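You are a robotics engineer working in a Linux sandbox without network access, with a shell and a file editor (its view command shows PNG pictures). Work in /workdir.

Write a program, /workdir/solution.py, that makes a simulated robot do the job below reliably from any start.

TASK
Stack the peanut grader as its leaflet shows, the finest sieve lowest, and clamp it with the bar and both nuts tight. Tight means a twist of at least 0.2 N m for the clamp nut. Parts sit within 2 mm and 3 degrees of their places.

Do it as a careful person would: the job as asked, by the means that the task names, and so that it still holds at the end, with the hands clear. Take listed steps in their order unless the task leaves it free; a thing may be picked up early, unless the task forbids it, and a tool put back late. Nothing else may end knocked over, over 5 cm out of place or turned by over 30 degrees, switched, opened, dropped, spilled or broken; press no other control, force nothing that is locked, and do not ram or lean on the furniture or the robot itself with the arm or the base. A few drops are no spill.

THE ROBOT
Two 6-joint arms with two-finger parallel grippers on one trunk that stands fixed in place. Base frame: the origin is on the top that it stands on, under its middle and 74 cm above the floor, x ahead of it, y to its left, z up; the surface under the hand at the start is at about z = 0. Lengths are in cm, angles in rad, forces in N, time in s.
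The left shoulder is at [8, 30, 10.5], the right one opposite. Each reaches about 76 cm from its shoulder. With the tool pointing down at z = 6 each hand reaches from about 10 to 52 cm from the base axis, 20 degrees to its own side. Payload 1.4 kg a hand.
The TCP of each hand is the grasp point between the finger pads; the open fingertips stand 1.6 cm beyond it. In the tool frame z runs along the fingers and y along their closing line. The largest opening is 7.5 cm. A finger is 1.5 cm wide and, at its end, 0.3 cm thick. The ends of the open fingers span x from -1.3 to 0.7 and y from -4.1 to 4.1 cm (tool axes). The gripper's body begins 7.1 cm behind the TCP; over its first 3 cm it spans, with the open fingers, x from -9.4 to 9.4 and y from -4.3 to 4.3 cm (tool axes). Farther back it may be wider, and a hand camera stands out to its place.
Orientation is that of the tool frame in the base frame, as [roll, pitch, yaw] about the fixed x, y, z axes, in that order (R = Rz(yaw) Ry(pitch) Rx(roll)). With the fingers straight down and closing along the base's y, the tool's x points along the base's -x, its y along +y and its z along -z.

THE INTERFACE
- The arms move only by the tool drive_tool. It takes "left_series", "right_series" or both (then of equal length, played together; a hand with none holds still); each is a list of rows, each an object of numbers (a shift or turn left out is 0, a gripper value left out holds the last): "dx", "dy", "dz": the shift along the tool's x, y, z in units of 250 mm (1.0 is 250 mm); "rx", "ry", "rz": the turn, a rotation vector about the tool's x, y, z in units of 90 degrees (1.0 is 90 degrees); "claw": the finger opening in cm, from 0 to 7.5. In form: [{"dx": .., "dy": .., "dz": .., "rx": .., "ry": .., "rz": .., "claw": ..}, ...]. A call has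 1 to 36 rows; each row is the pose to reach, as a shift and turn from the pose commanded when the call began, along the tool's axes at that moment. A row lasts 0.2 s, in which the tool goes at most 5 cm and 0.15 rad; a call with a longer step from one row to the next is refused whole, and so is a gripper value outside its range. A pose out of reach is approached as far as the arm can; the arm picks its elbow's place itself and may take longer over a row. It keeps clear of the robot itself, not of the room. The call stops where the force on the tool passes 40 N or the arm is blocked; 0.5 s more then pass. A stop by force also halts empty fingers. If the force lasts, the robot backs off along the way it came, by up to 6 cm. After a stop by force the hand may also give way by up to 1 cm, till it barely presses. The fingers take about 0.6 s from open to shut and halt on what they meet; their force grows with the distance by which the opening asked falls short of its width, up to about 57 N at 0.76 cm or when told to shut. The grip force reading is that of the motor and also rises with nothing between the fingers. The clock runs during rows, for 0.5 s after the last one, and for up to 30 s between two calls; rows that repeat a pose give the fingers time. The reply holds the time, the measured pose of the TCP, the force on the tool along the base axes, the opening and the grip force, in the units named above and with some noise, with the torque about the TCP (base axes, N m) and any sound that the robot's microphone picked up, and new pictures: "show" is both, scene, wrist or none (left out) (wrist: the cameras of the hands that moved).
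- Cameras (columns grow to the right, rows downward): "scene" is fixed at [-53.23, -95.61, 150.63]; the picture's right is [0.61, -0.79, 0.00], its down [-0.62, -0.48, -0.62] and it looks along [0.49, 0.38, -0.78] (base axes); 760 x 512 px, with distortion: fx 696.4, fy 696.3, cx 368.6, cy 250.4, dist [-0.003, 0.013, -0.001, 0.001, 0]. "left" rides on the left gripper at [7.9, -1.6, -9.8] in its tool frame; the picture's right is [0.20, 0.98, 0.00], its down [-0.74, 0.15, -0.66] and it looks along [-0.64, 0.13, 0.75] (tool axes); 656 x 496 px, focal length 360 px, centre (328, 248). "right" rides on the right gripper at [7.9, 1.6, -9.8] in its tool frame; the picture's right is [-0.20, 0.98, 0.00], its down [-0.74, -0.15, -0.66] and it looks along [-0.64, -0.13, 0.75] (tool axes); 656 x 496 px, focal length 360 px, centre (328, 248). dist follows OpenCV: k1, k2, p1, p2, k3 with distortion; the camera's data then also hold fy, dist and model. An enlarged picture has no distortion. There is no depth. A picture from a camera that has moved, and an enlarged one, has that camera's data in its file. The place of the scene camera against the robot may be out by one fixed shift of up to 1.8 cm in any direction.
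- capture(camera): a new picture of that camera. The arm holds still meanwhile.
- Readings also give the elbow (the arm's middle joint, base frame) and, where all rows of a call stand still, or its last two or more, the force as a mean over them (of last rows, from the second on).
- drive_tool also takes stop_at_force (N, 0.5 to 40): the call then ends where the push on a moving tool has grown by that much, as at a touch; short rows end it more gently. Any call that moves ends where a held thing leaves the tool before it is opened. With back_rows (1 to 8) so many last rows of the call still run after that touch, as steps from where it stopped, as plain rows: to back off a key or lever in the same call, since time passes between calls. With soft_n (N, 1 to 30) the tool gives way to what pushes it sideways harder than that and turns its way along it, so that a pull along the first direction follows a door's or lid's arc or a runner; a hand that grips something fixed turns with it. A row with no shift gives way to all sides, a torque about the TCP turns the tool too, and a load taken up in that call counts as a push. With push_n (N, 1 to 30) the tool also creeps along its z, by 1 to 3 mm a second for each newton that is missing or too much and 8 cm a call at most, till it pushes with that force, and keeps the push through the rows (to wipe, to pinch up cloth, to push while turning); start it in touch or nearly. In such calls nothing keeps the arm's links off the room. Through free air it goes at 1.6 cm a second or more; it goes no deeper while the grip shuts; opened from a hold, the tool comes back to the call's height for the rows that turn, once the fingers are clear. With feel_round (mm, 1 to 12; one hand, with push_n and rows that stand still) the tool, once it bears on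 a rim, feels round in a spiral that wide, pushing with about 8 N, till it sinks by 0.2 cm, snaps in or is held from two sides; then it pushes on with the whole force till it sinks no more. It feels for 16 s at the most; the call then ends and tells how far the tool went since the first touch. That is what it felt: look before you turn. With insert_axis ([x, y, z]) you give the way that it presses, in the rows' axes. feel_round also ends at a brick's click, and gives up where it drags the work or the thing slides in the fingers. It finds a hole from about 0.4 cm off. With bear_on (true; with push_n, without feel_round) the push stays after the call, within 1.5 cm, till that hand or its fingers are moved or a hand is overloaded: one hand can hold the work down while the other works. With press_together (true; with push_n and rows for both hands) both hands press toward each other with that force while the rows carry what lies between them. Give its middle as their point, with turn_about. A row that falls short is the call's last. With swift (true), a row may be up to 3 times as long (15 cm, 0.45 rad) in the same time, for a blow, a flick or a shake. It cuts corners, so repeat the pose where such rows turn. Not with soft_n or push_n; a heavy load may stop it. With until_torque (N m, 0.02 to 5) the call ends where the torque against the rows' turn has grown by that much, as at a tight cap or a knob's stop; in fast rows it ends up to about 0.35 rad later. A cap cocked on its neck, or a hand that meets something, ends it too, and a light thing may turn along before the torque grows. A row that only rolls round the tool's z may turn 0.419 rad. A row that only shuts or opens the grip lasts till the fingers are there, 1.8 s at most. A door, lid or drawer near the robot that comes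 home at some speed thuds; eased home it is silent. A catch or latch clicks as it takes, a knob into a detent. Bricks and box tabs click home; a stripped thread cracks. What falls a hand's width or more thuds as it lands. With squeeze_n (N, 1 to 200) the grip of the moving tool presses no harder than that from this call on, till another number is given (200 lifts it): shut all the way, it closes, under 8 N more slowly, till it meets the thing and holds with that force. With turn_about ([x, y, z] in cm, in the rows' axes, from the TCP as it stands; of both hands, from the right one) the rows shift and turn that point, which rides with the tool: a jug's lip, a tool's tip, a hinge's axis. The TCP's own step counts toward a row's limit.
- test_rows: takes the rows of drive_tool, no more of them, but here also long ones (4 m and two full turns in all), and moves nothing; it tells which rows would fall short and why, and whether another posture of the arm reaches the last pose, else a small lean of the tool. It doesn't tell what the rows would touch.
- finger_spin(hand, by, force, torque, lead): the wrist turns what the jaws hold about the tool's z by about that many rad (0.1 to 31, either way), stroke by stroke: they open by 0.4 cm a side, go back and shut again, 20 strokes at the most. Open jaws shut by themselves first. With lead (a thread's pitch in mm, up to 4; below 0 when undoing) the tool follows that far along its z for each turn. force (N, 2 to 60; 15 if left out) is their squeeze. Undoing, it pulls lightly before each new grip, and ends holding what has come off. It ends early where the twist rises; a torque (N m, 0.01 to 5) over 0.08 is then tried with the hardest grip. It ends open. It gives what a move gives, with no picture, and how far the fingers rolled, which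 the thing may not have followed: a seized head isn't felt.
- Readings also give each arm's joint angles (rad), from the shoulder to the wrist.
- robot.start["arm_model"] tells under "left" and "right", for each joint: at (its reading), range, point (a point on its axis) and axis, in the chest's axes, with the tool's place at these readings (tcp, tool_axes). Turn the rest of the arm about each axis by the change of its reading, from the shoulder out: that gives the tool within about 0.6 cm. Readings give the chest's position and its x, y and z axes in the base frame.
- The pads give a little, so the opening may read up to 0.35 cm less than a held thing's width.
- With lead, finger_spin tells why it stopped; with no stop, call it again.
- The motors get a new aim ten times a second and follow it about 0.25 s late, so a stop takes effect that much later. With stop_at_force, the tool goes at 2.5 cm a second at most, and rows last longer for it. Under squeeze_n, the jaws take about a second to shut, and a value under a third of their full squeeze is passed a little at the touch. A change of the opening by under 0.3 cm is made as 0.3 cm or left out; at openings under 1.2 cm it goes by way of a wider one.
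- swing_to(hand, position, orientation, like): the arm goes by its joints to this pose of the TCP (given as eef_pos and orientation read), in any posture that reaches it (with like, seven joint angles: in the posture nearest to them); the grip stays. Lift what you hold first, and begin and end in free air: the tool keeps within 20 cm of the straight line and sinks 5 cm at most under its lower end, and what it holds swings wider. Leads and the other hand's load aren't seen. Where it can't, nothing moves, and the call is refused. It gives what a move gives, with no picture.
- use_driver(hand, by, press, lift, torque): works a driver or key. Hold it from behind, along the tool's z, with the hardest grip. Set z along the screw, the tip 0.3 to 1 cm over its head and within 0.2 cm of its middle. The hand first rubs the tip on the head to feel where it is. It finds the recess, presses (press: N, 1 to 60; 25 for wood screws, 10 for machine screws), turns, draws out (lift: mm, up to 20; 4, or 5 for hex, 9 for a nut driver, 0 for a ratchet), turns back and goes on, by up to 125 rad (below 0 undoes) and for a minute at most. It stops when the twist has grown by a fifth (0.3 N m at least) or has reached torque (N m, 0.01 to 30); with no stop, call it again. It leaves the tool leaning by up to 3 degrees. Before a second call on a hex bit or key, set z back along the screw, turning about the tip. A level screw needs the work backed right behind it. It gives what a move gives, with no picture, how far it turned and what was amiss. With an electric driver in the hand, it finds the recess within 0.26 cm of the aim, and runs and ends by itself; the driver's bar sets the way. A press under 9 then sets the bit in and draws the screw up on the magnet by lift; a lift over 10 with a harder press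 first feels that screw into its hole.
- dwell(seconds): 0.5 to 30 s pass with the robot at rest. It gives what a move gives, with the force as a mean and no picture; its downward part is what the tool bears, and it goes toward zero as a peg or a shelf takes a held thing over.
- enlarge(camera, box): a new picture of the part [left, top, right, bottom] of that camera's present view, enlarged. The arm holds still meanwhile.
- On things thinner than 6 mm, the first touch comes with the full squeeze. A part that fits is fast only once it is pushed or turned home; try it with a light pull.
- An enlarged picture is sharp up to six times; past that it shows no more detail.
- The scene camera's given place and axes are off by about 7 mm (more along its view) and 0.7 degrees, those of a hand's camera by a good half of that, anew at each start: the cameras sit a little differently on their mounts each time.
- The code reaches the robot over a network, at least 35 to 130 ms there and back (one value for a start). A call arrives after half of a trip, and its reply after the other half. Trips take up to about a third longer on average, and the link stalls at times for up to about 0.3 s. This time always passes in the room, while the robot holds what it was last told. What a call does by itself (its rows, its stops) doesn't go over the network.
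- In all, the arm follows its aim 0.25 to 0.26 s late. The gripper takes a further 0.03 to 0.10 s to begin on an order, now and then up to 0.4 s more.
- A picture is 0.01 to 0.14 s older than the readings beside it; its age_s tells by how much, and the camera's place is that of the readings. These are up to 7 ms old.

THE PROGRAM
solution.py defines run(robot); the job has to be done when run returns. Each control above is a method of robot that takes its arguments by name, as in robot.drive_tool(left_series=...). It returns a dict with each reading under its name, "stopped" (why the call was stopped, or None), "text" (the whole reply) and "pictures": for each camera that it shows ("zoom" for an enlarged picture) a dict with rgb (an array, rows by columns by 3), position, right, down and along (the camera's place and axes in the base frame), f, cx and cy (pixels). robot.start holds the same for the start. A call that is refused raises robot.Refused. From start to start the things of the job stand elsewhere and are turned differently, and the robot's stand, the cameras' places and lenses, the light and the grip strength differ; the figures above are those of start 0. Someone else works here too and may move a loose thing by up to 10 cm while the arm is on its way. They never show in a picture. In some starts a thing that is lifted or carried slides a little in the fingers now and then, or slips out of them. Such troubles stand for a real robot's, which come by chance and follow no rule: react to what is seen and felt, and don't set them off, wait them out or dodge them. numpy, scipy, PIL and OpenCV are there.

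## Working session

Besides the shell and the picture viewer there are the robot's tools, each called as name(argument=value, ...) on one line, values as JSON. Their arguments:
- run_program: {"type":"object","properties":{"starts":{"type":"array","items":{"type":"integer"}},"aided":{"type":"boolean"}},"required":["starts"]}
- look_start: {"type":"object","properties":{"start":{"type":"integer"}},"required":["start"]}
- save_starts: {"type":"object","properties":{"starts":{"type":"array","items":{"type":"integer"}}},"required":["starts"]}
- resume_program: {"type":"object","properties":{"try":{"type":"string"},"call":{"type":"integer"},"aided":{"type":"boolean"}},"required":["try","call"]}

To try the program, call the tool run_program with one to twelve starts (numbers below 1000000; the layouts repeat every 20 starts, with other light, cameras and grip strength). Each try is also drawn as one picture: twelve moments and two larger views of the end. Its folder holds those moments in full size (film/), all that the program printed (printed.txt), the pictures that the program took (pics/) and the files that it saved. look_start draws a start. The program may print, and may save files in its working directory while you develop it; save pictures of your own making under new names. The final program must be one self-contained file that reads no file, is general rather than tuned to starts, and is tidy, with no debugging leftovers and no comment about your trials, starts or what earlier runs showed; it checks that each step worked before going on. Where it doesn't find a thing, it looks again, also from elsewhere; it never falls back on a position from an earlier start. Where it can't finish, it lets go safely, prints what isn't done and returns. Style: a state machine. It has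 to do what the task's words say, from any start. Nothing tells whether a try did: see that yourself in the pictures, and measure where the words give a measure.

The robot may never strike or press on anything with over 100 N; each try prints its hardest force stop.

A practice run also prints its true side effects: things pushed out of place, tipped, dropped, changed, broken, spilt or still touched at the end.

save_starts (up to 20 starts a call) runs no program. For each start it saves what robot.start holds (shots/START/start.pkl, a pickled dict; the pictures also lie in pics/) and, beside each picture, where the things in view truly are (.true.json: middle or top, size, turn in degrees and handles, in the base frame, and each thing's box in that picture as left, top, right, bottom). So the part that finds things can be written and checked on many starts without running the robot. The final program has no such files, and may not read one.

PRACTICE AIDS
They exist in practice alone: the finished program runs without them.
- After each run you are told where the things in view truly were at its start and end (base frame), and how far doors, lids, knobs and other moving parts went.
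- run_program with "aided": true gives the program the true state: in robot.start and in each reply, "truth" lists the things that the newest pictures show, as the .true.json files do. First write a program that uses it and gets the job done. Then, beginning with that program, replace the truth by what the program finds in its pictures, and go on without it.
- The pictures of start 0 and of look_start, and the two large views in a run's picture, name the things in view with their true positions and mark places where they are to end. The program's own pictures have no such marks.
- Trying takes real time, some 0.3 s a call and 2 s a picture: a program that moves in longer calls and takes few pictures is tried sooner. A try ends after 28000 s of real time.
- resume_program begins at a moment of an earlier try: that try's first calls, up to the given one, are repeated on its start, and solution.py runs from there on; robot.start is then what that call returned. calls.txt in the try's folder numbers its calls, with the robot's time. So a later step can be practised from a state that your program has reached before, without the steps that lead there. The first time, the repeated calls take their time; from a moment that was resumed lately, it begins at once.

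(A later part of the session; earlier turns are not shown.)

```bash
cd /workdir; cat src/80_job* src/90_run*
```

```text
# ---------------------------------------------------------------------------------------------------
# The job, as a state machine: each state is a method that gives the next state

NESTING = RING_HEIGHT - SKIRT
NUT_SEAT = SHOULDER + BAR_HEIGHT
NUT_SQUEEZES = (30, 42, SQUEEZE)
SLIP_TWIST, TIGHT_TWIST, LEAST_TWIST = 0.16, 0.36, 0.27
MOST_TROUBLES, MOST_SETBACKS, MOST_STROKES = 25, 14, 150
WIDTHS = {"lid": (2.2, 3.0), "bar": (1.9, 2.7), **{name: (2.2, 3.1) for name in NUTS},
          **{name: (0.12, 0.9) for name in STACK[:-1]}}


@dataclass
class Spin:
    """How the turning of a nut stands.

    Idles are the twists read at the ends of easy strokes; drift is how the nut seems to move along a stroke.
    """
    stroke: Stroke
    idles: list = None
    nut: np.ndarray = None
    drift: np.ndarray = None
    count: int = 0
    slips: int = 0


class Job:
    def __init__(self, robot):
        self.robot = robot
        self.world = World()
        self.world.arms = {hand: Arm(robot, hand) for hand in SIDE}
        self.eyes = Eyes(robot, self.world)
        self.shots = []
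        self.name = None
        self.plan = None
        self.tight = []
        self.setbacks = {}
        self.calibrated = False
        self.target = None
        self.trouble = None
        self.troubles = 0
        self.last_seen = None
        self.spin = None
        self.strokes = 0

    def work(self):
        state = self.lift_hands
        while state is not None:
            try:
                state = state()
            except (Trouble, self.robot.Refused) as trouble:
                self.trouble, state = trouble, self.recover

    # ----- shared moves

    def travel(self, arm, goal, want=2.5):
        self.make_way(arm)
        arm.follow(self.world.route(arm, goal, want))

    def is_parked(self, arm):
        return norm(offset(arm.tool, rest_pose(self.world, arm))[:3]) < 6

    def park(self, arm):
        if not self.is_parked(arm):
            arm.follow(self.world.route(arm, rest_pose(self.world, arm), 3.0))

    def park_both(self):
        for arm in sorted(self.world.arms.values(), key=lambda arm: abs(arm.tool[1, 3])):
            self.park(arm)

    def make_way(self, arm):
        for other in self.world.arms.values():
            if other is not arm:
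                self.park(other)

    def view(self, arm, target, nearest, farthest, merit):
        """Take a picture of a point from the pose that merit likes best; None if the arm can't see it."""
        self.make_way(arm)
        tools = view_poses(self.world, arm, target, nearest, farthest, arm.opening)
        if len(tools) == 0:
            return None
        self.travel(arm, tools[np.argmax(merit(tools))], 3.0)
        return self.eyes.without_robot(arm.look())

    def sweep(self, middle, half, count, shots=()):
        """Pictures of a rectangle from the hands' cameras that make up for what the shots at hand lack."""
        places = vector(*grid(*(np.linspace(centre - reach, centre + reach, 15) for centre, reach in zip(middle, half))), BOARD_TOP)
        self.park_both()
        taken = []
        for arm, tool in plan_sweep(self.world, places, shots, count):
            self.travel(arm, tool, 3.0)
            taken.append(self.eyes.without_robot(arm.look()))
        return taken

    # ----- getting to know the place

    def lift_hands(self):
        """Raise the hands straight up till they are above the posts; they lean as the wrists' ranges need it."""
        for arm in self.world.arms.values():
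            self.eyes.calibrate_mount(arm, self.robot.start["pictures"][arm.hand])
            x, y, z, heading, lean, roll = to_params(arm.tool)
            heights = np.linspace(z, max(z, 28.0), 12)
            arm.open(2.0)
            arm.follow(from_params(vector(x, y, heights, heading, np.maximum(lean, (heights - 13) * 2.5 * DEG), roll)))
        return self.survey

    def survey(self):
        """Look round from above for the stand and the board."""
        self.shots = self.sweep(WORK_MIDDLE, (13, 42), 6)
        self.eyes.find_stand(self.shots)
        self.eyes.find_board(self.shots)
        return self.calibrate

    def calibrate(self):
        """Let each hand's camera see the stand from several sides, till its joint offsets are known."""
        things = self.world.things
        for arm in self.world.arms.values():
            used = []

            def merit(tools):
                joints = joints_for(arm.hand, tools)
                fresh = np.min([norm(joints - old) for old in used] + [np.full(len(tools), 1.3)], axis=0)
                return fresh - 0.15 * norm(joints - arm.joints) - 9 * (len(used) < 1) * (tools[:, 2, 3] < 24)

            for _ in range(9):
                shot = self.view(arm, things["stand"][:3, 3] + 4 * UP, 22, 38, merit)
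                if shot is not None and self.eyes.learn_stand(shot) is not None:
                    used.append(shot.joints)
                    self.shots.append(shot)
                if len(used) == 4:
                    break
            else:
                raise Trouble(f"the {arm.hand} camera does not find the stand")
        self.calibrated = True
        return self.take_stock

    def take_stock(self):
        """Find the board exactly, and every part, in the pictures so far and in some that fill their gaps."""
        eyes = self.eyes
        shots = eyes.recall(self.shots)
        shots += self.sweep(self.world.things["board"][:2, 3] - [4, 0], BOARD_HALF[::-1] + 5, 6, shots)
        self.park_both()
        eyes.find_board(shots)
        eyes.align_scene_camera(eyes.overview())
        for name in SIEVES + ("lid", "pan", "bar") + NUTS:
            eyes.spot(name, shots, *eyes.area())
        self.shots = []
        return self.choose

    # ----- picking a part up

    def choose(self):
        """Take up the first piece of the job that is not done yet."""
        for self.name in PARTS:
            if self.name not in self.world.built:
                self.park_both()
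                self.eyes.review(self.eyes.overview(1))
                return self.reach if self.name in self.world.things else self.find
            if self.name in NUTS and self.name not in self.tight:
                return self.take_nut
        return self.finish

    def find(self):
        """Look for the part round the place where it was last, then everywhere."""
        world, eyes, name = self.world, self.eyes, self.name
        world.things.pop(name, None)
        areas = [(*eyes.area(), 10)]
        if self.last_seen is not None:
            areas.insert(0, (self.last_seen[:2], (14, 14), 3))
        self.last_seen, shots = None, []
        heights = {0.0, 2.0} | {round(world.things[top][2, 3]) + 1.0 for top in world.built[-1:]}
        for middle, half, count in areas:
            shots += self.sweep(middle, half, count, shots)
            for other in PARTS:
                if other not in world.things and other != name:
                    eyes.spot(other, shots, middle, half)
            if eyes.spot(name, shots, middle, half, heights):
                return self.reach
        world.empty_places = []
        raise Trouble(f"the {name} is nowhere to be seen")

    def seats(self):
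        """The poses in which the part may end, in the stand's axes."""
        things, name = self.world.things, self.name
        if name in STACK:
            level = STACK.index(name)
            below = apply(inverse(things["stand"]), things[STACK[level - 1] if level else "stand"][:3, 3])
            return [flat(*0.5 * below[:2], PLATE_TOP + NESTING * level)]
        if name == "bar":
            return [flat(0, 0, SHOULDER)]
        taken = [apply(inverse(things["stand"]), things[nut][:3, 3])[0] for nut in NUTS if nut in self.world.built]
        return [flat(x, 0, NUT_SEAT) for x in (POST_X, -POST_X) if all(x * other < 0 for other in taken)]

    def grip(self):
        plan = self.plan
        frame, heading = self.world.things[plan.name], plan.heading
        if slant(frame) > TUMBLED:
            return tumbled_grip(frame, heading, plan.lean)
        if plan.name == "bar":
            headings = headings_for("bar", frame, 5)
            heading = headings[np.abs(wrap(headings - heading)).argmin()]
        return grip_pose(plan.name, frame, heading, plan.lean, plan.side)

    def reach(self):
        """Choose a grip, go above it and look whether the part lies as thought."""
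        world, name = self.world, self.name
        stand, thought = world.things["stand"], world.things[name]
        self.park_both()
        if slant(thought) < TUMBLED:
            plan = plan_transfer(world, name, [stand @ seat for seat in self.seats()])
        elif name in NUTS:
            plan = plan_righting(world, name)
        else:
            raise Trouble(f"the {name} has fallen over")
        self.plan, plan.goal = plan, inverse(stand) @ plan.goal
        plan.arm.open(grip_opening(name))
        self.travel(plan.arm, shifted(self.grip(), HOVER * UP))
        shot = plan.arm.look()
        if not self.eyes.measure(name, shot):
            world.empty_places.append((name, centre_of(name, thought)))
            self.note_setback()
            return self.reach if self.eyes.spot(name, [shot], thought[:2, 3], (14, 14)) else self.find
        self.eyes.review(shot)
        frame = world.things[name]
        rooms = world.clearance(plan.arm, shifted(self.grip(), DESCENT), grip_opening(name), touch=world.bearers(frame) | {name})
        if norm(frame[:3, 3] - thought[:3, 3]) > 1.5 or frame[:3, 2] @ thought[:3, 2] < np.cos(20 * DEG) or rooms.min() < 0:
            self.note_setback()
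            return self.reach
        return self.grasp

    def grasp(self):
        """Close the fingers on the part, lift it and see how it lies in them."""
        world, name, arm = self.world, self.name, self.plan.arm
        grip = self.grip()
        arm.line(shifted(grip, 3.2 * UP))
        arm.settle(shifted(grip, 3.2 * UP), 0.15, 2)
        if not self.eyes.measure(name, arm.look()) or norm(offset(grip, self.grip())[:3]) > 1:
            raise Trouble(f"the {name} has moved")
        grip = self.grip()
        arm.follow(through(arm.tool, shifted(grip, np.outer([2.4, 0.3, 0], UP)), 0.8))
        arm.shut(NUT_SQUEEZES[0] if name in NUTS else SQUEEZE)
        if not self.holds(arm):
            raise Trouble(f"the fingers missed the {name}")
        arm.load = Load(name, inverse(grip) @ world.things.pop(name))
        arm.line(shifted(arm.tool, (HOVER - 2) * UP))
        if not (self.holds(arm) and self.eyes.in_hand(arm, arm.look())):
            raise Trouble(f"the {name} is not in the hand")
        return self.carry

    def holds(self, arm):
        least, most = WIDTHS[self.name]
        return least < arm.opening < most

    # ----- putting it in its place

    def seat_tool(self, stand):
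        return tool_for(self.plan.arm.load, stand @ self.plan.goal, self.plan.hold)

    def sight(self, sure=True):
        """Measure load and stand in one picture; gives the step from the load to its goal."""
        arm = self.plan.arm
        shot = arm.look()
        if not (self.holds(arm) and self.eyes.in_hand(arm, shot)):
            raise Trouble(f"the {self.name} is not in the hand")
        stand = self.eyes.learn_stand(shot, sure)
        if stand is None and sure:
            raise Trouble("the stand is out of sight")
        self.target = self.seat_tool(self.world.things["stand"] if stand is None else stand)
        return offset(arm.tool @ arm.load.frame, self.target @ arm.load.frame)

    def carry(self):
        """Bring the part to where its way in begins."""
        world, plan, arm = self.world, self.plan, self.plan.arm
        stand = world.things["stand"]
        goal = stand @ plan.goal
        if plan.final and plan.name in NUTS:
            stroke = best_stroke(world, [arm], [plan.lean], shifted(goal, UP))
            self.spin, plan.hold = Spin(stroke), inverse(goal) @ stroke.tools(goal)[0]
        self.target = self.seat_tool(stand)
        shifts = approach(plan.name, arm.hand, self.target, plan.side, stand) if plan.final else np.outer([2.5, 0], UP)
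        self.travel(arm, shifted(self.target, shifts[0]), 2.0)
        if not plan.final and plan.goal[2, 3] < SHOULDER / 2:
            return self.set_down
        self.sight(sure=False)
        if plan.final and plan.name in STACK:
            arm.follow(through(arm.tool, shifted(self.target, shifts[:-1]), 2.0))
        return self.align

    def gap(self):
        """How far above its goal the load first meets something."""
        if not self.plan.final:
            return 0.0
        return COLLAR if self.name == "pan" else SKIRT if self.name in STACK else POST_TOP - self.plan.goal[2, 3]

    def standing(self, error):
        """How far above its goal the load's highest side stands, given the step that would take it there."""
        return min(SHAPES[self.name].radius, POST_X) * norm(error[3:5]) - error[2]

    def align(self):
        """Hover just above the goal till the picture shows the part square over it, or the bar beside it."""
        arm, name = self.plan.arm, self.name
        on_studs = self.plan.final and name not in STACK
        hover = (self.gap() + 0.45) * UP + (on_studs and name == "bar") * beside(arm.hand, self.target)
        tolerance = 0.07 if on_studs and name in NUTS else 0.12
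        for attempt in range(7):
            error = self.sight() + np.r_[hover, 0, 0, 0]
            if norm(error[:2]) < tolerance + 0.015 * attempt and abs(error[2]) < 0.25 and norm(error[3:]) < 1.2 * DEG:
                break
            if norm(error[:3]) > 0.4:
                arm.line(shifted(self.target, hover), 0.6)
            arm.settle(shifted(self.target, hover), 0.05, 5)
        return self.lower if not on_studs else self.thread if name == "bar" else self.start_nut

    def lower(self):
        """Bring the part down onto its seat and check that it got there."""
        arm = self.plan.arm
        arm.line(shifted(self.target, -0.35 * UP), 0.3, free=False)
        self.eyes.calibration.loosen(0.05, 0.3 * DEG)
        if self.plan.final:
            self.plan.goal = flat(0, 0, self.plan.goal[2, 3])
        error = self.sight()
        if self.standing(error) > max(0.3, self.gap() - 0.12):
            return self.try_again(error)
        if self.name in STACK[1:] and norm(error[:2]) > 0.08:
            return self.centre
        arm.relax()
        return self.release

    def centre(self):
        """Hold a part that has gone in just off its seat, and bring it onto the stand's axis."""
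        arm = self.plan.arm
        arm.line(shifted(self.target, 0.2 * UP), 0.3, free=False)
        for attempt in range(4):
            arm.settle(shifted(self.target, 0.2 * UP), 0.05, 5)
            error = self.sight()
            if norm(error[:2]) < 0.07 + 0.015 * attempt and error[2] > -0.4:
                return self.release
        if error[2] < -0.4:
            return self.try_again(error)
        return self.release

    def try_again(self, error):
        """Lift a part that did not go in clear of its seat."""
        self.note_setback()
        rise = self.gap() + 0.9 + error[2] + SHAPES[self.name].radius * norm(error[3:5])
        self.plan.arm.line(shifted(self.plan.arm.tool, max(rise, 0.9) * UP), 0.5)
        return self.align

    def thread(self):
        """Move the bar over the studs and let it down in steps, as long as both its ends follow."""
        arm, gap = self.plan.arm, self.gap()
        for _ in range(3):
            above = shifted(self.target, (gap + 0.45) * UP)
            if norm(offset(arm.tool, above)[:3]) > 0.4:
                arm.line(above, 0.6)
            arm.settle(above, 0.05, 6)
            error = self.sight(sure=False)
            if norm(error[:2]) + POST_X * abs(error[5]) < 0.13:
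                break
        self.eyes.calibration.loosen(0.05, 0.3 * DEG)
        for height in (gap - 0.55, gap - 1.1, 0.6, 0.0):
            arm.line(shifted(self.target, height * UP), 0.2, free=False)
            error = self.sight(sure=False)
            if self.standing(error) > max(height, 0.2) + 0.4:
                return self.try_again(error)
        arm.relax()
        return self.release

    def set_down(self):
        self.plan.arm.line(shifted(self.target, -0.4 * UP), 0.6, free=False)
        self.plan.arm.relax()
        return self.release

    def let_go(self, arm):
        """Open the fingers and lift them off the part."""
        arm.open(release_opening(self.name))
        if arm.load is not None:
            self.world.things[arm.load.name], arm.load = arm.tool @ arm.load.frame, None
        arm.line(shifted(arm.tool, 3.0 * UP), 1.0)

    def release(self):
        """Let go and check how the part sits."""
        world, plan, name, arm = self.world, self.plan, self.name, self.plan.arm
        self.let_go(arm)
        shot = arm.look()
        if not plan.final:
            if slant(plan.goal) > 0.01:
                self.note_setback()
                world.things[name] = flat(*centre_of(name, world.things[name])[:2], BOARD_TOP)
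            self.last_seen = world.things[name][:3, 3]
            return self.reach if self.eyes.measure(name, shot) else self.find
        expected = inverse(world.things["stand"]) @ world.things[name]
        seat = plan.goal @ flat(0, 0, (expected[2, 3] - NUT_SEAT) * (name in NUTS), bearing(expected[:3, 0]))
        stand = self.eyes.learn_stand(shot)
        found = None if stand is None else self.eyes.placed(name, shot, stand, seat)
        if found is None:
            raise Trouble(f"the {name} is not where it was put")
        error = offset(seat, found)
        play = min(0.35, 0.22 + 0.05 * self.setbacks.get(name, 0)) if name in STACK[1:] else 0.35
        if norm(error[:2]) > play or abs(error[2]) > 0.25 or slant(found) > (10 if name in NUTS else 2.3) * DEG:
            world.things[name] = world.things["stand"] @ found
            self.note_setback()
            return self.reach
        world.things[name] = world.things["stand"] @ flat(*found[:2, 3], seat[2, 3], bearing(found[:3, 0]))
        world.built.append(name)
        return self.choose

    def note_setback(self):
        self.setbacks[self.name] = self.setbacks.get(self.name, 0) + 1
        if self.setbacks[self.name] > MOST_SETBACKS:
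            raise Trouble(f"the {self.name} gave too much trouble")

    # ----- the nuts

    def start_nut(self):
        """Press the nut onto the stud's tip and, if it sinks onto it, give it its first stroke."""
        arm, stroke = self.plan.arm, self.spin.stroke
        pressed = shifted(self.target, (self.gap() - 0.6) * UP)
        turning = orbit(pressed, self.target @ arm.load.frame, np.arange(0, stroke.last - stroke.first, -4 * DEG))
        arm.line(pressed, 0.2, free=False)
        arm.follow(turning[:4], free=False)
        self.eyes.calibration.loosen(0.05, 0.3 * DEG)
        error = self.sight()
        if -error[2] > self.gap() - 0.17 or norm(error[:2]) > 0.3:
            return self.try_again(error)
        arm.follow(turning[4:], free=False)
        arm.relax()
        return self.release

    def see_nut(self, arm):
        """The nut's pose on its stud as this hand's camera shows it; a nut that has come off is a trouble."""
        world, name = self.world, self.name
        shot = arm.look()
        stand = self.eyes.learn_stand(shot)
        if stand is None:
            raise Trouble("the stand is out of sight")
        x, _, height = apply(inverse(world.things["stand"]), world.things[name][:3, 3])
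        found = self.eyes.placed(name, shot, stand, flat(np.sign(x) * POST_X, 0, height))
        if found is None or norm(found[:2, 3] - [np.sign(x) * POST_X, 0]) > 0.5:
            world.built.remove(name)
            raise Trouble(f"the {name} is not on its stud")
        seat = flat(np.sign(x) * POST_X, 0, max(NUT_SEAT, found[2, 3]))
        world.things[name] = world.things["stand"] @ seat
        return stand @ seat

    def take_nut(self):
        """Bring the open fingers round the nut and go through a stroke with them, to learn its idle twist."""
        world = self.world
        self.park_both()
        stroke = best_stroke(world, world.arms.values(), LEANS[3:9], world.things[self.name])
        arm = stroke.arm
        arm.open(release_opening(self.name))
        self.travel(arm, shifted(stroke.tools(world.things[self.name])[0], 2.5 * UP), 2.0)
        arm.follow(through(arm.tool, shifted(stroke.tools(self.see_nut(arm))[0], np.outer([2, 0], UP)), 0.8))
        at_first = self.see_nut(arm)
        arm.follow(stroke.tools(at_first))
        idle = arm.twist
        at_last = self.see_nut(arm)
        self.spin = Spin(stroke, [idle], at_first, at_last[:3, 3] - at_first[:3, 3])
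        arm.follow(stroke.tools(at_first)[::-1])
        return self.turn_nut

    def turn_nut(self):
        """One stroke. Near the seat it goes in pieces, with a harder grip after each slip, till the twist is enough."""
        spin, arm = self.spin, self.spin.stroke.arm
        self.strokes, spin.count = self.strokes + 1, spin.count + 1
        if self.strokes > MOST_STROKES:
            self.trouble = f"the {self.name} does not get tight"
            return self.finish
        if spin.count % 3 == 0:
            spin.nut = self.see_nut(arm)
        standing, tools = self.world.things[self.name][2, 3] - BOARD_TOP - NUT_SEAT, spin.stroke.tools(spin.nut)
        tools = shifted(tools, np.outer(np.linspace(0, 1, len(tools)), spin.drift))
        pressed = shifted(tools, -min(0.45, 0.15 + 0.03 * spin.count) * (standing > 0.6) * UP)
        arm.settle(tools[0], 0.15, 3)
        tight, done = False, 0
        while done < len(tools) and not tight:
            if done == 0 or 0 < spin.slips < len(NUT_SQUEEZES):
                arm.shut(NUT_SQUEEZES[min(spin.slips, len(NUT_SQUEEZES) - 1)])
            if not self.holds(arm):
                raise Trouble(f"the fingers missed the {self.name}")
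            piece = pressed[done:] if standing > 0.25 else pressed[done:done + 3]
            arm.follow(piece, free=False)
            done, twist = done + len(piece), arm.twist - np.median(spin.idles)
            spin.slips += twist > SLIP_TWIST
            tight = twist > (TIGHT_TWIST if spin.slips < len(NUT_SQUEEZES) + 3 else LEAST_TWIST)
        if twist < SLIP_TWIST:
            spin.idles.append(arm.twist)
        arm.relax()
        arm.open(release_opening(self.name))
        self.eyes.calibration.loosen(0.03, 0.2 * DEG)
        if not tight:
            arm.follow(tools[::-1])
            return self.turn_nut
        self.see_nut(arm)
        if self.world.things[self.name][2, 3] - BOARD_TOP - NUT_SEAT > 0.2:
            raise Trouble(f"the {self.name} binds above its seat")
        self.tight.append(self.name)
        arm.line(shifted(arm.tool, 2.5 * UP))
        return self.choose

    # ----- troubles, and the end

    def recover(self):
        """After a trouble, go on with what is still held, or clear the hands and look for the part anew."""
        self.troubles += 1
        if self.troubles > MOST_TROUBLES:
            return self.finish if self.troubles < MOST_TROUBLES + 3 else self.report
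        if not self.calibrated:
            return self.calibrate if "stand" in self.world.things else self.survey
        self.eyes.calibration.loosen(0.3, 2 * DEG)
        for arm in self.world.arms.values():
            if arm.load is not None and self.holds(arm) and self.eyes.in_hand(arm, arm.look()):
                self.rise(arm)
                return self.carry
            if arm.load is not None:
                self.last_seen, arm.load = (arm.tool @ arm.load.frame)[:3, 3], None
                arm.open(release_opening(self.name))
                self.rise(arm)
                return self.find
        for arm in self.world.arms.values():
            if self.name is not None and not self.is_parked(arm):
                arm.open(release_opening(self.name))
                self.rise(arm)
        if self.name not in self.world.built and self.name in self.world.things:
            self.last_seen = self.world.things.pop(self.name)[:3, 3]
        return self.choose

    def rise(self, arm):
        """Lift the hand by as much as there is room for."""
        tools = shifted(arm.tool, np.outer(np.arange(0, 4.1, 0.5), UP))
        rooms = self.world.clearance(arm, tools, arm.opening, arm.load)
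        count = np.argmin(np.r_[rooms >= min(rooms[0] - 0.3, 0.5), False])
        arm.follow(tools[:count:2], free=False)

    def finish(self):
        """Put down whatever is still held and take the hands clear."""
        for arm in self.world.arms.values():
            if arm.load is not None:
                name, hold = arm.load.name, inverse(arm.load.frame)
                spots = np.array(free_spots(self.world, name, 20))
                tools = (spots[:, None] @ flat(0, 0, 0, np.arange(24) * np.pi / 12) @ hold).reshape(-1, 4, 4)
                tool = tools[self.world.clearance(arm, shifted(tools, 2.5 * UP), arm.opening, arm.load).argmax()]
                self.travel(arm, shifted(tool, 2.5 * UP), 2.0)
                arm.line(shifted(tool, -0.3 * UP), 0.6, free=False)
                arm.relax()
                self.let_go(arm)
        self.park_both()
        return self.report

    def report(self):
        undone = [f"the {name} is not in its place" for name in PARTS if name not in self.world.built]
        undone += [f"the {name} is not tight" for name in NUTS if name not in self.tight]
        print(f"Not done ({self.trouble}): {'; '.join(undone)}." if undone else "The grader is stacked and clamped.")
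def run(robot):
    Job(robot).work()
```

```bash
cd /workdir; cat src/00_head.py src/30_world.py src/40_plans.py
```

```text
"""Stack the peanut grader and clamp it with its bar and two nuts.

The hand cameras calibrate the arms against the stand. Each part is then found, gripped, measured in
the hand, set down under visual control and checked. Lengths are in cm and angles in rad.
"""
from dataclasses import dataclass, replace

import cv2
import numpy as np
from scipy.spatial.transform import Rotation

RANDOM = np.random.default_rng(1)
DEG = np.pi / 180


class Trouble(Exception):
    """A step did not work out; the state machine decides what to do about it."""
# ---------------------------------------------------------------------------------------------------
# What stands where, and how the hands get about in it

ROOMY = 4.0
CLUTTER = BOARD_TOP + RING_HEIGHT
CEILING = 58.0
MAST = [Tube(0, 6.0, 0, 9), Tube(0, 4.0, 0, 80)]
ARM_FOOT = [Box(4.5, 10.0, 0, 1.2)]
ARM_COLUMN = [Tube(0, 6.8, 0, 16)]
LEAFLET = [Box(23.0, 1.0, 0, 33.0)]
LEAFLET_SLOPE = 33 * DEG
WORK_MIDDLE, WORK_HALF = np.array([33.0, -7.0]), np.array([27.0, 56.0])
UNKNOWN = [Box(14.0, 70.0, 0, BOARD_TOP + POST_TOP)]


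@dataclass
class Load:
    """A thing in the hand, with its pose in the tool's frame."""
    name: str
    frame: np.ndarray
    measured: bool = False


class World:
    def __init__(self):
        self.things = {}
        self.built = []
        self.arms = {}
        self.empty_places = []

    def leaflet(self):
        """The frame of the leaflet, were it to stand right behind the board."""
        board = self.things["board"]
        along = wrap(bearing(board[:3, 0]) + np.pi / 2, np.pi) - np.pi / 2
        return flat(*board[:2, 3], 0, along) @ pose(turn(0, -LEAFLET_SLOPE), [0, BOARD_HALF[1] + 1, 0])

    def is_open(self, name, frames):
        """Whether a part can lie in these poses: not in another thing's place, and not where a close look showed none."""
        shape, centres = SHAPES[name], centre_of(name, frames)
        along, behind, _ = np.moveaxis(apply(inverse(self.leaflet()), centres), -1, 0)
        free = (centres[..., 2] > -1) & ((behind < -2.8) | (np.abs(along) > LEAFLET[0].half_x))
        known = [(other, centre_of(other, at)) for other, at in self.things.items() if other != name]
        for other, centre in known + self.empty_places:
            if SHAPES[other].height == shape.height and other in PARTS:
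                free &= norm(centres - centre) > min(2.2, 0.45 * shape.radius + 0.9)
        for other, _ in known:
            solids, at = SHAPES[other].solids, self.things[other]
            on_top = (centres[..., 2] > at[2, 3] + shape.height / 2 + 0.5) | (other == "board")
            aside = distance(solids, at, centres * [1, 1, 0] + (at[2, 3] + 0.3) * UP) > 0.5 * shape.radius * shape.round
            free &= (on_top | aside) & (distance(solids, at, centres) > -0.3)
        return free

    def bearers(self, frame):
        """The stand and what is stacked on it, if the pose lies on them."""
        stand = self.things["stand"]
        if frame[2, 3] < stand[2, 3] + 1 or norm(frame[:2, 3] - stand[:2, 3]) > 10:
            return set()
        return {name for name, at in self.things.items()
                if name != "board" and at[2, 3] < frame[2, 3] and norm(at[:2, 3] - stand[:2, 3]) < 2}

    def obstacles(self, arm):
        """Name, solids, frame, radius and height of all that this arm must keep off."""
        for name, frame in self.things.items():
            shape = SHAPES[name]
            yield name, shape.solids, frame, shape.radius, shape.height + shape.radius * slant(frame)
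        yield "mast", MAST, np.eye(4), 6, 80
        for other in self.arms.values():
            base = arm_base(other.hand) * [1, 1, 0]
            yield "foot", ARM_FOOT, flat(*base), 11, 1.2
            way = (other.tool[:3, 3] - base) * [1, 1, 0]
            if other is arm:
                yield "column", ARM_COLUMN, flat(*base), 7, 16
            else:
                half = norm(way) / 2 + 8
                yield "arm", [Box(half, 7.0, 0, 55)], flat(*(base + way / 2), bearing(way)), half + 4, 55
        if "board" in self.things:
            yield "leaflet", LEAFLET, self.leaflet(), 32, 30
        else:
            yield "unknown", UNKNOWN, flat(40, 0, 0), 75, 22

    def clearance(self, arm, tools, opening, load=None, touch=None, floor=0.0):
        """How far the arm and its load stay from everything and from its joints' limits, up to ROOMY.

        With touch (the things that the fingers are meant to meet), the fingers may also come near the table.
        """
        tools = np.asarray(tools)
        joints = joints_for(arm.hand, tools.reshape(-1, 4, 4))
        result = np.minimum(ROOMY, 40 * (joint_margin(joints - arm.offsets) - 0.05))
        live = np.flatnonzero(result > -8)
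        fingers, body = finger_balls(opening), body_balls(arm.hand, opening)
        balls = [fingers, body]
        if load is not None:
            carried = SHAPES[load.name].balls
            balls.append(np.column_stack([apply(load.frame, carried[:, :3]), carried[:, 3]]))
        balls = np.vstack(balls)
        links, link_sizes = link_balls(skeleton(arm.hand, joints[live])[1])
        points = np.concatenate([apply(tools.reshape(-1, 4, 4)[live], balls[:, :3]), links], 1)
        sizes = np.r_[balls[:, 3], link_sizes]
        is_finger, is_link = np.arange(len(sizes)) < len(fingers), np.arange(len(sizes)) >= len(balls)
        to_floor = np.where(is_finger & (touch is not None), 8.0, 1.0)
        x, y, bottom = points[..., 0], points[..., 1], points[..., 2] - sizes
        middle = self.things["board"][1, 3] if "board" in self.things else np.nan
        walls = np.min([np.fmax(middle + 60, 42) - y, y - np.fmin(middle - 70, -42), CEILING - points[..., 2]], axis=0)
        gaps = np.minimum((bottom - floor * ~is_link) * to_floor, walls - sizes)
        for name, solids, frame, radius, height in self.obstacles(arm):
            if load is not None and name == load.name:
                continue
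            reach = radius + ROOMY + sizes
            if name in ("column", "foot"):
                reach[is_link] = 0
            elif touch is not None and name in touch:
                reach[is_finger] = 0
            near = np.nonzero((bottom < frame[2, 3] + height + ROOMY) & (np.abs(x - frame[0, 3]) < reach)
                              & (np.abs(y - frame[1, 3]) < reach))
            gap = distance(solids, frame, points[near]) - sizes[near[1]]
            gaps[near] = np.minimum(gaps[near], gap * to_floor[near[1]] if name == "board" else gap)
        camera = points[:, len(fingers) + len(body) - 1, None]
        own = (norm(camera - links[:, :8]) - link_sizes[:8]).min(1, initial=99) - 2.5
        result[live] = np.minimum(result[live], np.minimum(gaps.min(1), own))
        return result.reshape(tools.shape[:-2])

    def route(self, arm, goal, want):
        """A way for the tool to the goal, short and, with a load, low, with the room wanted or as near to it as can be."""
        ends = np.array([to_params(arm.tool), to_params(goal)])
        scale = np.array([1, 1, 1, 13, 15, 15])

        def trace(vias, count):
            corners = np.concatenate([np.tile(ends[0], (len(vias), 1, 1)), vias, np.tile(ends[1], (len(vias), 1, 1))], 1)
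            marks = np.cumsum(np.pad(norm(np.diff(corners, axis=1) * scale) + 1e-6, ((0, 0), (1, 0))), 1)
            along = marks[:, -1:] * np.linspace(0, 1, count + 1)
            shares = np.clip((along[..., None] - marks[:, None, :-1]) / np.diff(marks)[:, None], 0, 1)
            return ends[0] + shares @ np.diff(corners, axis=1), along

        def judge(vias, count, want):
            params, along = trace(vias, count)
            room = self.clearance(arm, from_params(params), arm.opening, arm.load, floor=CLUTTER + 0.8 - want)
            need = np.minimum(want, np.minimum(room[:, :1] + 0.3 * along, room[:, -1:] + 0.3 * (along[:, -1:] - along)))
            lack = np.maximum(need - room, 0)
            cost = along[:, -1] * (1 + 30 * (lack ** 2).mean(1)) + 30 * lack.max(1)
            return cost + (0 if arm.load is None else 2 * params[..., 2].mean(1)), lack.max(1), along[:, -1]

        thirds = ends[0] + np.array([[1 / 3], [2 / 3]]) * (ends[1] - ends[0])
        back = np.array([np.r_[-tool[:3, 2], 0, 0, 0] for tool in (arm.tool, goal)])
        vias = np.array([thirds] + [ends + [0, 0, rise, 0, 0.02 * rise, 0] for rise in (3, 6, 10, 15)]
                        + [ends + 3 * back, ends + 8 * back])
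        jitter = np.array([6, 6, 5, 0.3, 0.15, 0.03])
        length = norm((ends[1] - ends[0]) * scale)
        for attempt in range(30):
            count, wanted = int(length / 2.5) + 8, max(1.1, want - 0.12 * max(0, attempt - 3))
            cost, _, lengths = judge(vias, count, wanted)
            order = np.argsort(cost)[:10]
            best, length = vias[order[:1]], lengths[order[0]]
            if attempt not in (1, 2) and judge(best, 3 * count, wanted)[1][0] < 0.25 + 0.015 * attempt:
                return from_params(trace(best, int(length / 2.2) + 1)[0][0, 1:])
            noise = RANDOM.normal(size=(130, 2, 6)) * jitter * RANDOM.choice([0.25, 0.6, 1.3, 2.2], (130, 1, 1))
            vias = np.concatenate([vias[order], vias[RANDOM.choice(order, 130)] + noise])
        raise Trouble(f"the {arm.hand} hand finds no free way")


# ---------------------------------------------------------------------------------------------------
# Choosing grips

LEANS = np.arange(10, 76, 5) * DEG
HOVER = 5.0
DESCENT = np.outer([HOVER, 2, 0], UP)
GOOD_ROOM, LEAST_ROOM = 2.2, 0.3
TUMBLED = 35 * DEG


@dataclass
class Transfer:
    """One pick and place. The goal is the thing's seat, or a stop on the way where the grip can change.

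    Lean, side and heading give the grip at the pick; hold is the tool's pose at the goal, in the goal's axes.
    """
    name: str
    arm: "Arm"
    lean: float
    side: float
    heading: float
    goal: np.ndarray
    hold: np.ndarray
    final: bool


@dataclass
class Stroke:
    """The arc of headings along which a hand turns a nut down."""
    arm: "Arm"
    lean: float
    first: float
    last: float
    merit: float

    def tools(self, nut):
        count = int((self.first - self.last) / (6 * DEG)) + 2
        return grip_pose(NUTS[0], nut, np.linspace(self.first, self.last, count), self.lean)


def is_ring(name):
    return name in STACK[:-1]


def grip_opening(name):
    return 2.4 if is_ring(name) else 3.3 if name == "bar" else 4.6


def release_opening(name):
    return 1.6 if is_ring(name) else 3.3 if name == "bar" else 4.2


def grip_pose(name, frame, heading, lean, side=0.0):
    """The tool's pose for a grip: on a ring's wall to one side, on the bar at or before its middle, else centred."""
    fingers = leaning(0.0, lean)
    pad = fingers @ ([-0.5, 0, 0.4] if is_ring(name) else [0, 0, 1.1])
    lowest = np.minimum((fingers @ [0.6, 0, 1.6])[..., 2], (fingers @ [-0.4, 0, 1.6])[..., 2])
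    ahead, aside = (3.0 * side, 0.0) if name == "bar" else (0.0, WALL_MIDDLE * side)
    within = pose(fingers, vector(ahead - pad[..., 0], aside, (1.25 if name in STACK else 0.27) - lowest))
    return pose(upright(frame[:3, 2]) @ turn(2, heading), frame[:3, 3]) @ within


def tumbled_grip(frame, heading, lean):
    """The tool's pose for a grip across the head of a nut that does not stand upright."""
    if np.sin(slant(frame)) > 0.3:
        heading = heading + wrap(bearing(frame[:3, 2]) - heading, np.pi)
    fingers = leaning(heading, lean)
    place = apply(frame, 0.9 * UP) - fingers @ [0, 0, 1.0]
    ground = apply(frame, np.vstack(SHAPES[NUTS[0]].edges)[:, :3])[:, 2].min()
    lowest = place[..., 2] + np.minimum((fingers @ [0.6, 0, 1.6])[..., 2], (fingers @ [-0.4, 0, 1.6])[..., 2])
    return pose(fingers, place + np.maximum(ground + 0.2 - lowest, 0)[..., None] * UP)


def sides_for(name):
    return np.array([1.0, -1.0] if is_ring(name) else [0.0, -1.0, 1.0] if name == "bar" else [0.0])


def headings_for(name, frame, step):
    if name == "bar":
        return wrap(bearing(upright(frame[:3, 2]).T @ frame[:3, 0]) + np.array([0, np.pi]))
    return np.arange(-165, 166, step) * DEG


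def beside(hand, tools):
    """The shift of the held bar that uncovers the studs to the hand's camera."""
    return 2.6 * SIDE[hand] * tools[..., :3, 1] * [1, 1, 0]


def approach(name, hand, tools, side, stand):
    """Shifts from the tool's pose at a seat, in the order in which the thing comes in."""
    if name not in STACK:
        aside = beside(hand, tools) * (name == "bar")
        tip = (POST_TOP - SHOULDER - (0 if name == "bar" else BAR_HEIGHT)) * UP
        return np.stack([aside + tip + 1.8 * UP, aside + tip + 0.6 * UP, 0 * aside + tip, 0 * aside], -2)
    way = side * (tools[..., :3, 1] @ stand[:3, 1]) if is_ring(name) else tools[..., :3, 2] @ stand[:3, 1]
    out = -np.sign(way + 1e-9)[..., None] * stand[:3, 1] * (-1 if is_ring(name) else 1)
    return np.stack([11.5 * out + 2.4 * UP, 7.5 * out + 2.4 * UP, 3.5 * out + 2.2 * UP, 0 * out + 1.6 * UP, 0 * out], -2)


def grip_table(world, name, frame, seat=False, step=5):
    """The room that each grip (arm, lean, side) has on a thing at this pose, and its best heading."""
    headings = headings_for(name, frame, step)
    lean, side, heading = np.meshgrid(LEANS, sides_for(name), headings, indexing="ij")
    tools = grip_pose(name, frame, heading, lean, side)
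    touch = world.bearers(frame) | {name}
    opening = release_opening(name) if seat else grip_opening(name)
    rooms, best = [], []
    for arm in world.arms.values():
        shifts = approach(name, arm.hand, tools, side, world.things["stand"]) if seat else DESCENT
        room = world.clearance(arm, shifted(tools[..., None, :, :], shifts), opening, touch=touch)
        room = np.minimum(room.min(-1), GOOD_ROOM + 1)
        if seat and name in NUTS:
            room = np.min([np.roll(room, back, -1) for back in range(13)], axis=0)
        askew = np.abs(wrap(heading - bearing(frame[:3, 3] - arm_base(arm.hand))))
        merit = np.minimum(room, GOOD_ROOM) + 0.2 * (room - GOOD_ROOM - 1) - 0.1 * askew
        rooms.append(merit.max(-1) + 0.4)
        best.append(headings[merit.argmax(-1)])
    return np.array(rooms), np.array(best)


def free_spots(world, name, count):
    """Poses on the board where a thing could be put down, the roomiest first."""
    board, shape = world.things["board"], SHAPES[name]
    along, across, yaw = grid(np.arange(-30, 31, 5), np.arange(-12, 13, 4), [0] if shape.round else np.arange(6) * np.pi / 6)
    spots = board @ flat(along, across, BOARD_TOP, yaw)
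    points = apply(spots, shape.balls[:, :3])
    room = np.full(len(spots), 7.0)
    for other, frame in world.things.items():
        if other not in (name, "board"):
            room = np.minimum(room, distance(SHAPES[other].solids, frame, points).min(1))
    score = room - 0.08 * norm(spots[:, :2, 3] - [30, 0]) + RANDOM.uniform(0, 2, len(spots))
    return [spots[i] for i in np.argsort(-score) if room[i] > 2.5][:count]


def stops_for(world, name):
    """Where a thing can rest while the grip changes. On the lid's knob, the bar can be taken from the side."""
    stops = free_spots(world, name, 30 if name == "bar" else 10)
    if name == "bar":
        across = bearing(world.things["stand"][:3, 0])
        knob = world.things["lid"][:3, 3] + LID_HEIGHT * UP
        stops += [flat(*knob, across + angle * DEG) for angle in range(40, 141, 10)]
    return stops


def plan_transfer(world, name, seats):
    """The first step of the roomiest way to bring a thing to one of the seats."""
    liking = -0.8 * np.abs(LEANS - (40 if name == "bar" else 35) * DEG)[:, None] - 0.3 * (sides_for(name) > 0) * (name == "bar")
    frames = [world.things[name]] + seats
    tables = [grip_table(world, name, frame, seat=index > 0) for index, frame in enumerate(frames)]

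    def link(first, second):
        rooms = np.minimum(tables[first][0], tables[second][0])
        merit = rooms + 0.1 * (tables[first][0] + tables[second][0]) + liking
        choice = np.unravel_index(merit.argmax(), merit.shape)
        return rooms[choice], choice

    worth = {index: np.inf for index in range(1, len(frames))}
    if max(link(0, index)[0] for index in worth) < 1.3:
        frames += stops_for(world, name)
        tables += [grip_table(world, name, frame, step=15) for frame in frames[len(tables):]]
        for _ in range(2):
            worth |= {stop: max(min(link(stop, onward)[0], value) for onward, value in worth.items()) - 0.3
                      for stop in range(len(seats) + 1, len(frames))}
    goal = max(worth, key=lambda index: min(link(0, index)[0] - 0.3 * (index > len(seats)), worth[index]))
    room, choice = link(0, goal)
    if room < LEAST_ROOM:
        raise Trouble(f"no grip reaches the {name}")
    arm, lean, side = list(world.arms.values())[choice[0]], LEANS[choice[1]], sides_for(name)[choice[2]]
    hold = inverse(frames[goal]) @ grip_pose(name, frames[goal], tables[goal][1][choice], lean, side)
    return Transfer(name, arm, lean, side, tables[0][1][choice], frames[goal], hold, goal <= len(seats))


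def plan_righting(world, name):
    """A transfer that pitches a tumbled nut as near to upright as the hand can, and sets it down to fall flat."""
    frame, spots = world.things[name], np.array(free_spots(world, name, 8))
    heading, lean = grid(np.arange(-150, 151, 15) * DEG, np.arange(-35, 56, 5) * DEG)
    picks, fingers = tumbled_grip(frame, heading, lean), leaning(heading, lean)
    places = pose(fingers, spots[:, None, :3, 3] + 1.3 * UP - fingers @ [0, 0, 1.0])
    tilts = np.arccos(np.clip(frame[:3, 2] @ picks[:, :3, :3] @ fingers[:, 2].T, -1, 1))
    best, plan = -np.inf, None
    for arm in world.arms.values():
        at_pick, at_place = (world.clearance(arm, shifted(tools[..., None, :, :], DESCENT), grip_opening(name),
                                             touch={name}).min(-1) for tools in (picks, places))
        rooms = np.minimum(at_pick[:, None], at_place.max(0))
        merit = np.where(rooms > LEAST_ROOM, np.minimum(rooms, 1.5) - np.maximum(tilts, 0.3) / (15 * DEG), -np.inf)
        merit += RANDOM.uniform(0, 0.1, len(lean))
        pick, place = np.unravel_index(merit.argmax(), merit.shape)
        if merit[pick, place] > best:
            spot, hold = at_place[:, place].argmax(), inverse(frame) @ picks[pick]
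            goal = places[spot, place] @ inverse(hold)
            goal = shifted(goal, (BOARD_TOP - apply(goal, np.vstack(SHAPES[name].edges)[:, :3])[:, 2].min()) * UP)
            best, plan = merit[pick, place], Transfer(name, arm, lean[pick], 0.0, heading[pick], goal, hold, False)
    if plan is None:
        raise Trouble(f"no grip reaches the tumbled {name}")
    return plan


def clamped(load):
    """The load's pose nearest to the one noted that the shut fingers allow: square between them, and centred."""
    frame = load.frame
    for axis in (2, 0) if load.name == "bar" else (2,):
        along = frame[:3, axis]
        frame = nudged(frame, np.r_[0, 0, 0, np.cross(along, along * [1, 0, 1] / norm(along * [1, 0, 1]))])
    return shifted(frame, [0, np.sign(frame[1, 3]) * WALL_MIDDLE * is_ring(load.name) - frame[1, 3], 0])


def tool_for(load, goal, hold):
    """The tool's pose that brings the load to a goal, held about as planned."""
    yaw = bearing((hold @ load.frame)[:3, 0])
    return goal @ flat(0, 0, 0, yaw if SHAPES[load.name].round else np.pi * np.round(yaw / np.pi)) @ inverse(load.frame)


def orbit(tool, frame, angles):
    """The tool's poses as it turns about a frame's z axis."""
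    return frame @ flat(0, 0, 0, angles) @ inverse(frame) @ tool


def best_stroke(world, arms, leans, nut):
    """The long and roomy stroke that turns a nut down best."""
    headings = np.arange(-165, 166, 5) * DEG
    tools = grip_pose(NUTS[0], nut, *np.meshgrid(headings, leans))
    strokes = []
    for arm in arms:
        rooms = np.min([world.clearance(arm, shifted(tools, rise * UP), release_opening(NUTS[0]), touch=set(world.things))
                        for rise in (0, 1.5)], axis=0)
        for lean, room in zip(leans, rooms):
            for count in range(5, 27):
                least = np.lib.stride_tricks.sliding_window_view(room, count).min(1)
                start = least.argmax()
                merit = 3 * min(least[start], 1.6) + 0.2 * least[start] + 0.12 * count - 3 * abs(lean - 35 * DEG)
                if least[start] > LEAST_ROOM:
                    strokes.append(Stroke(arm, lean, headings[start + count - 1], headings[start], merit))
    if not strokes:
        raise Trouble("no hand has room to turn the nut")
    return max(strokes, key=lambda stroke: stroke.merit)


def view_poses(world, arm, target, nearest, farthest, opening):
    """Tool poses with room to spare from which the hand's camera has a point in view below the fingers."""
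    count = 1500
    radial = bearing(target - arm_base(arm.hand))
    rot = leaning(radial + RANDOM.uniform(-1.6, 1.6, count), RANDOM.uniform(-10, 50, count) * DEG,
                  RANDOM.uniform(-0.3, 0.3, count))
    rays = vector(RANDOM.uniform(-0.25, 0.25, count), RANDOM.uniform(-0.38, -0.15, count), 1)
    within = apply(arm.mount, rays * RANDOM.uniform(nearest, farthest, (count, 1)))
    tools = pose(rot, target - (rot @ within[..., None])[..., 0])
    return tools[(world.clearance(arm, tools, opening) > 3.5) & (tools[:, 2, 3] > 9)]


def clarity(shot, points, cameras=None):
    """How well a shot shows each point on the table, from 0 to 1, or would if it were taken from other cameras' poses."""
    cameras = shot.camera if cameras is None else cameras
    rays = cameras[..., None, :3, 3] - points
    shown = shot.shows(apply(shot.camera @ inverse(cameras), points).reshape(-1, 3)).reshape(rays.shape[:-1])
    return shown * ramp(rays[..., 2] / norm(rays), 0.3, 0.75) * np.minimum(1, 0.11 * shot.focal / norm(rays))


def plan_sweep(world, places, shots, count):
    """Arms and tool poses whose pictures add most to what the shots show of some places."""
    options, views = [], []
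    for arm in world.arms.values():
        params = RANDOM.uniform([12, -5, 9, -2.2, -0.4, -0.5], [48, 52, 34, 2.2, 0.9, 0.5], (5000, 6))
        tools = from_params(params * [1, SIDE[arm.hand], 1, 1, 1, 1])
        tools = tools[joint_margin(joints_for(arm.hand, tools)) > 0.1]
        tools = tools[world.clearance(arm, tools, arm.opening) > 3.0]
        options += [(arm, tool) for tool in tools]
        views.append(clarity(arm.shot(arm.robot.start["pictures"][arm.hand]), places, tools @ arm.mount))
    views, chosen = np.vstack(views), []
    cover = sum((clarity(shot, places) for shot in shots), np.zeros(len(places)))
    eyes = np.array([(tool @ arm.mount)[:3, 3] for arm, tool in options])
    while len(chosen) < count and views.any():
        best = (-np.expm1(-2 * views) @ np.exp(-2 * cover)).argmax()
        chosen.append(options[best])
        cover += views[best]
        views[norm(eyes - eyes[best]) < 8] = 0
    return sorted(chosen, key=lambda option: (option[0].hand, to_params(option[1])[3]))


def rest_pose(world, arm):
    """A pose out of the other arm's way, swung as far outward as there is room."""
    height = 18.0 if "board" in world.things else 28.0
    swing = SIDE[arm.hand] * np.array([45, 35, 25, 15, 5, 0, -10]) * DEG
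    tools = pose(leaning(swing, (height - 3) * 1.3 * DEG), arm_base(arm.hand) + vector(30 * np.cos(swing), 30 * np.sin(swing), height - 10.5))
    return tools[np.argmax(np.minimum(world.clearance(arm, tools, 2.4), 3.0))]
```

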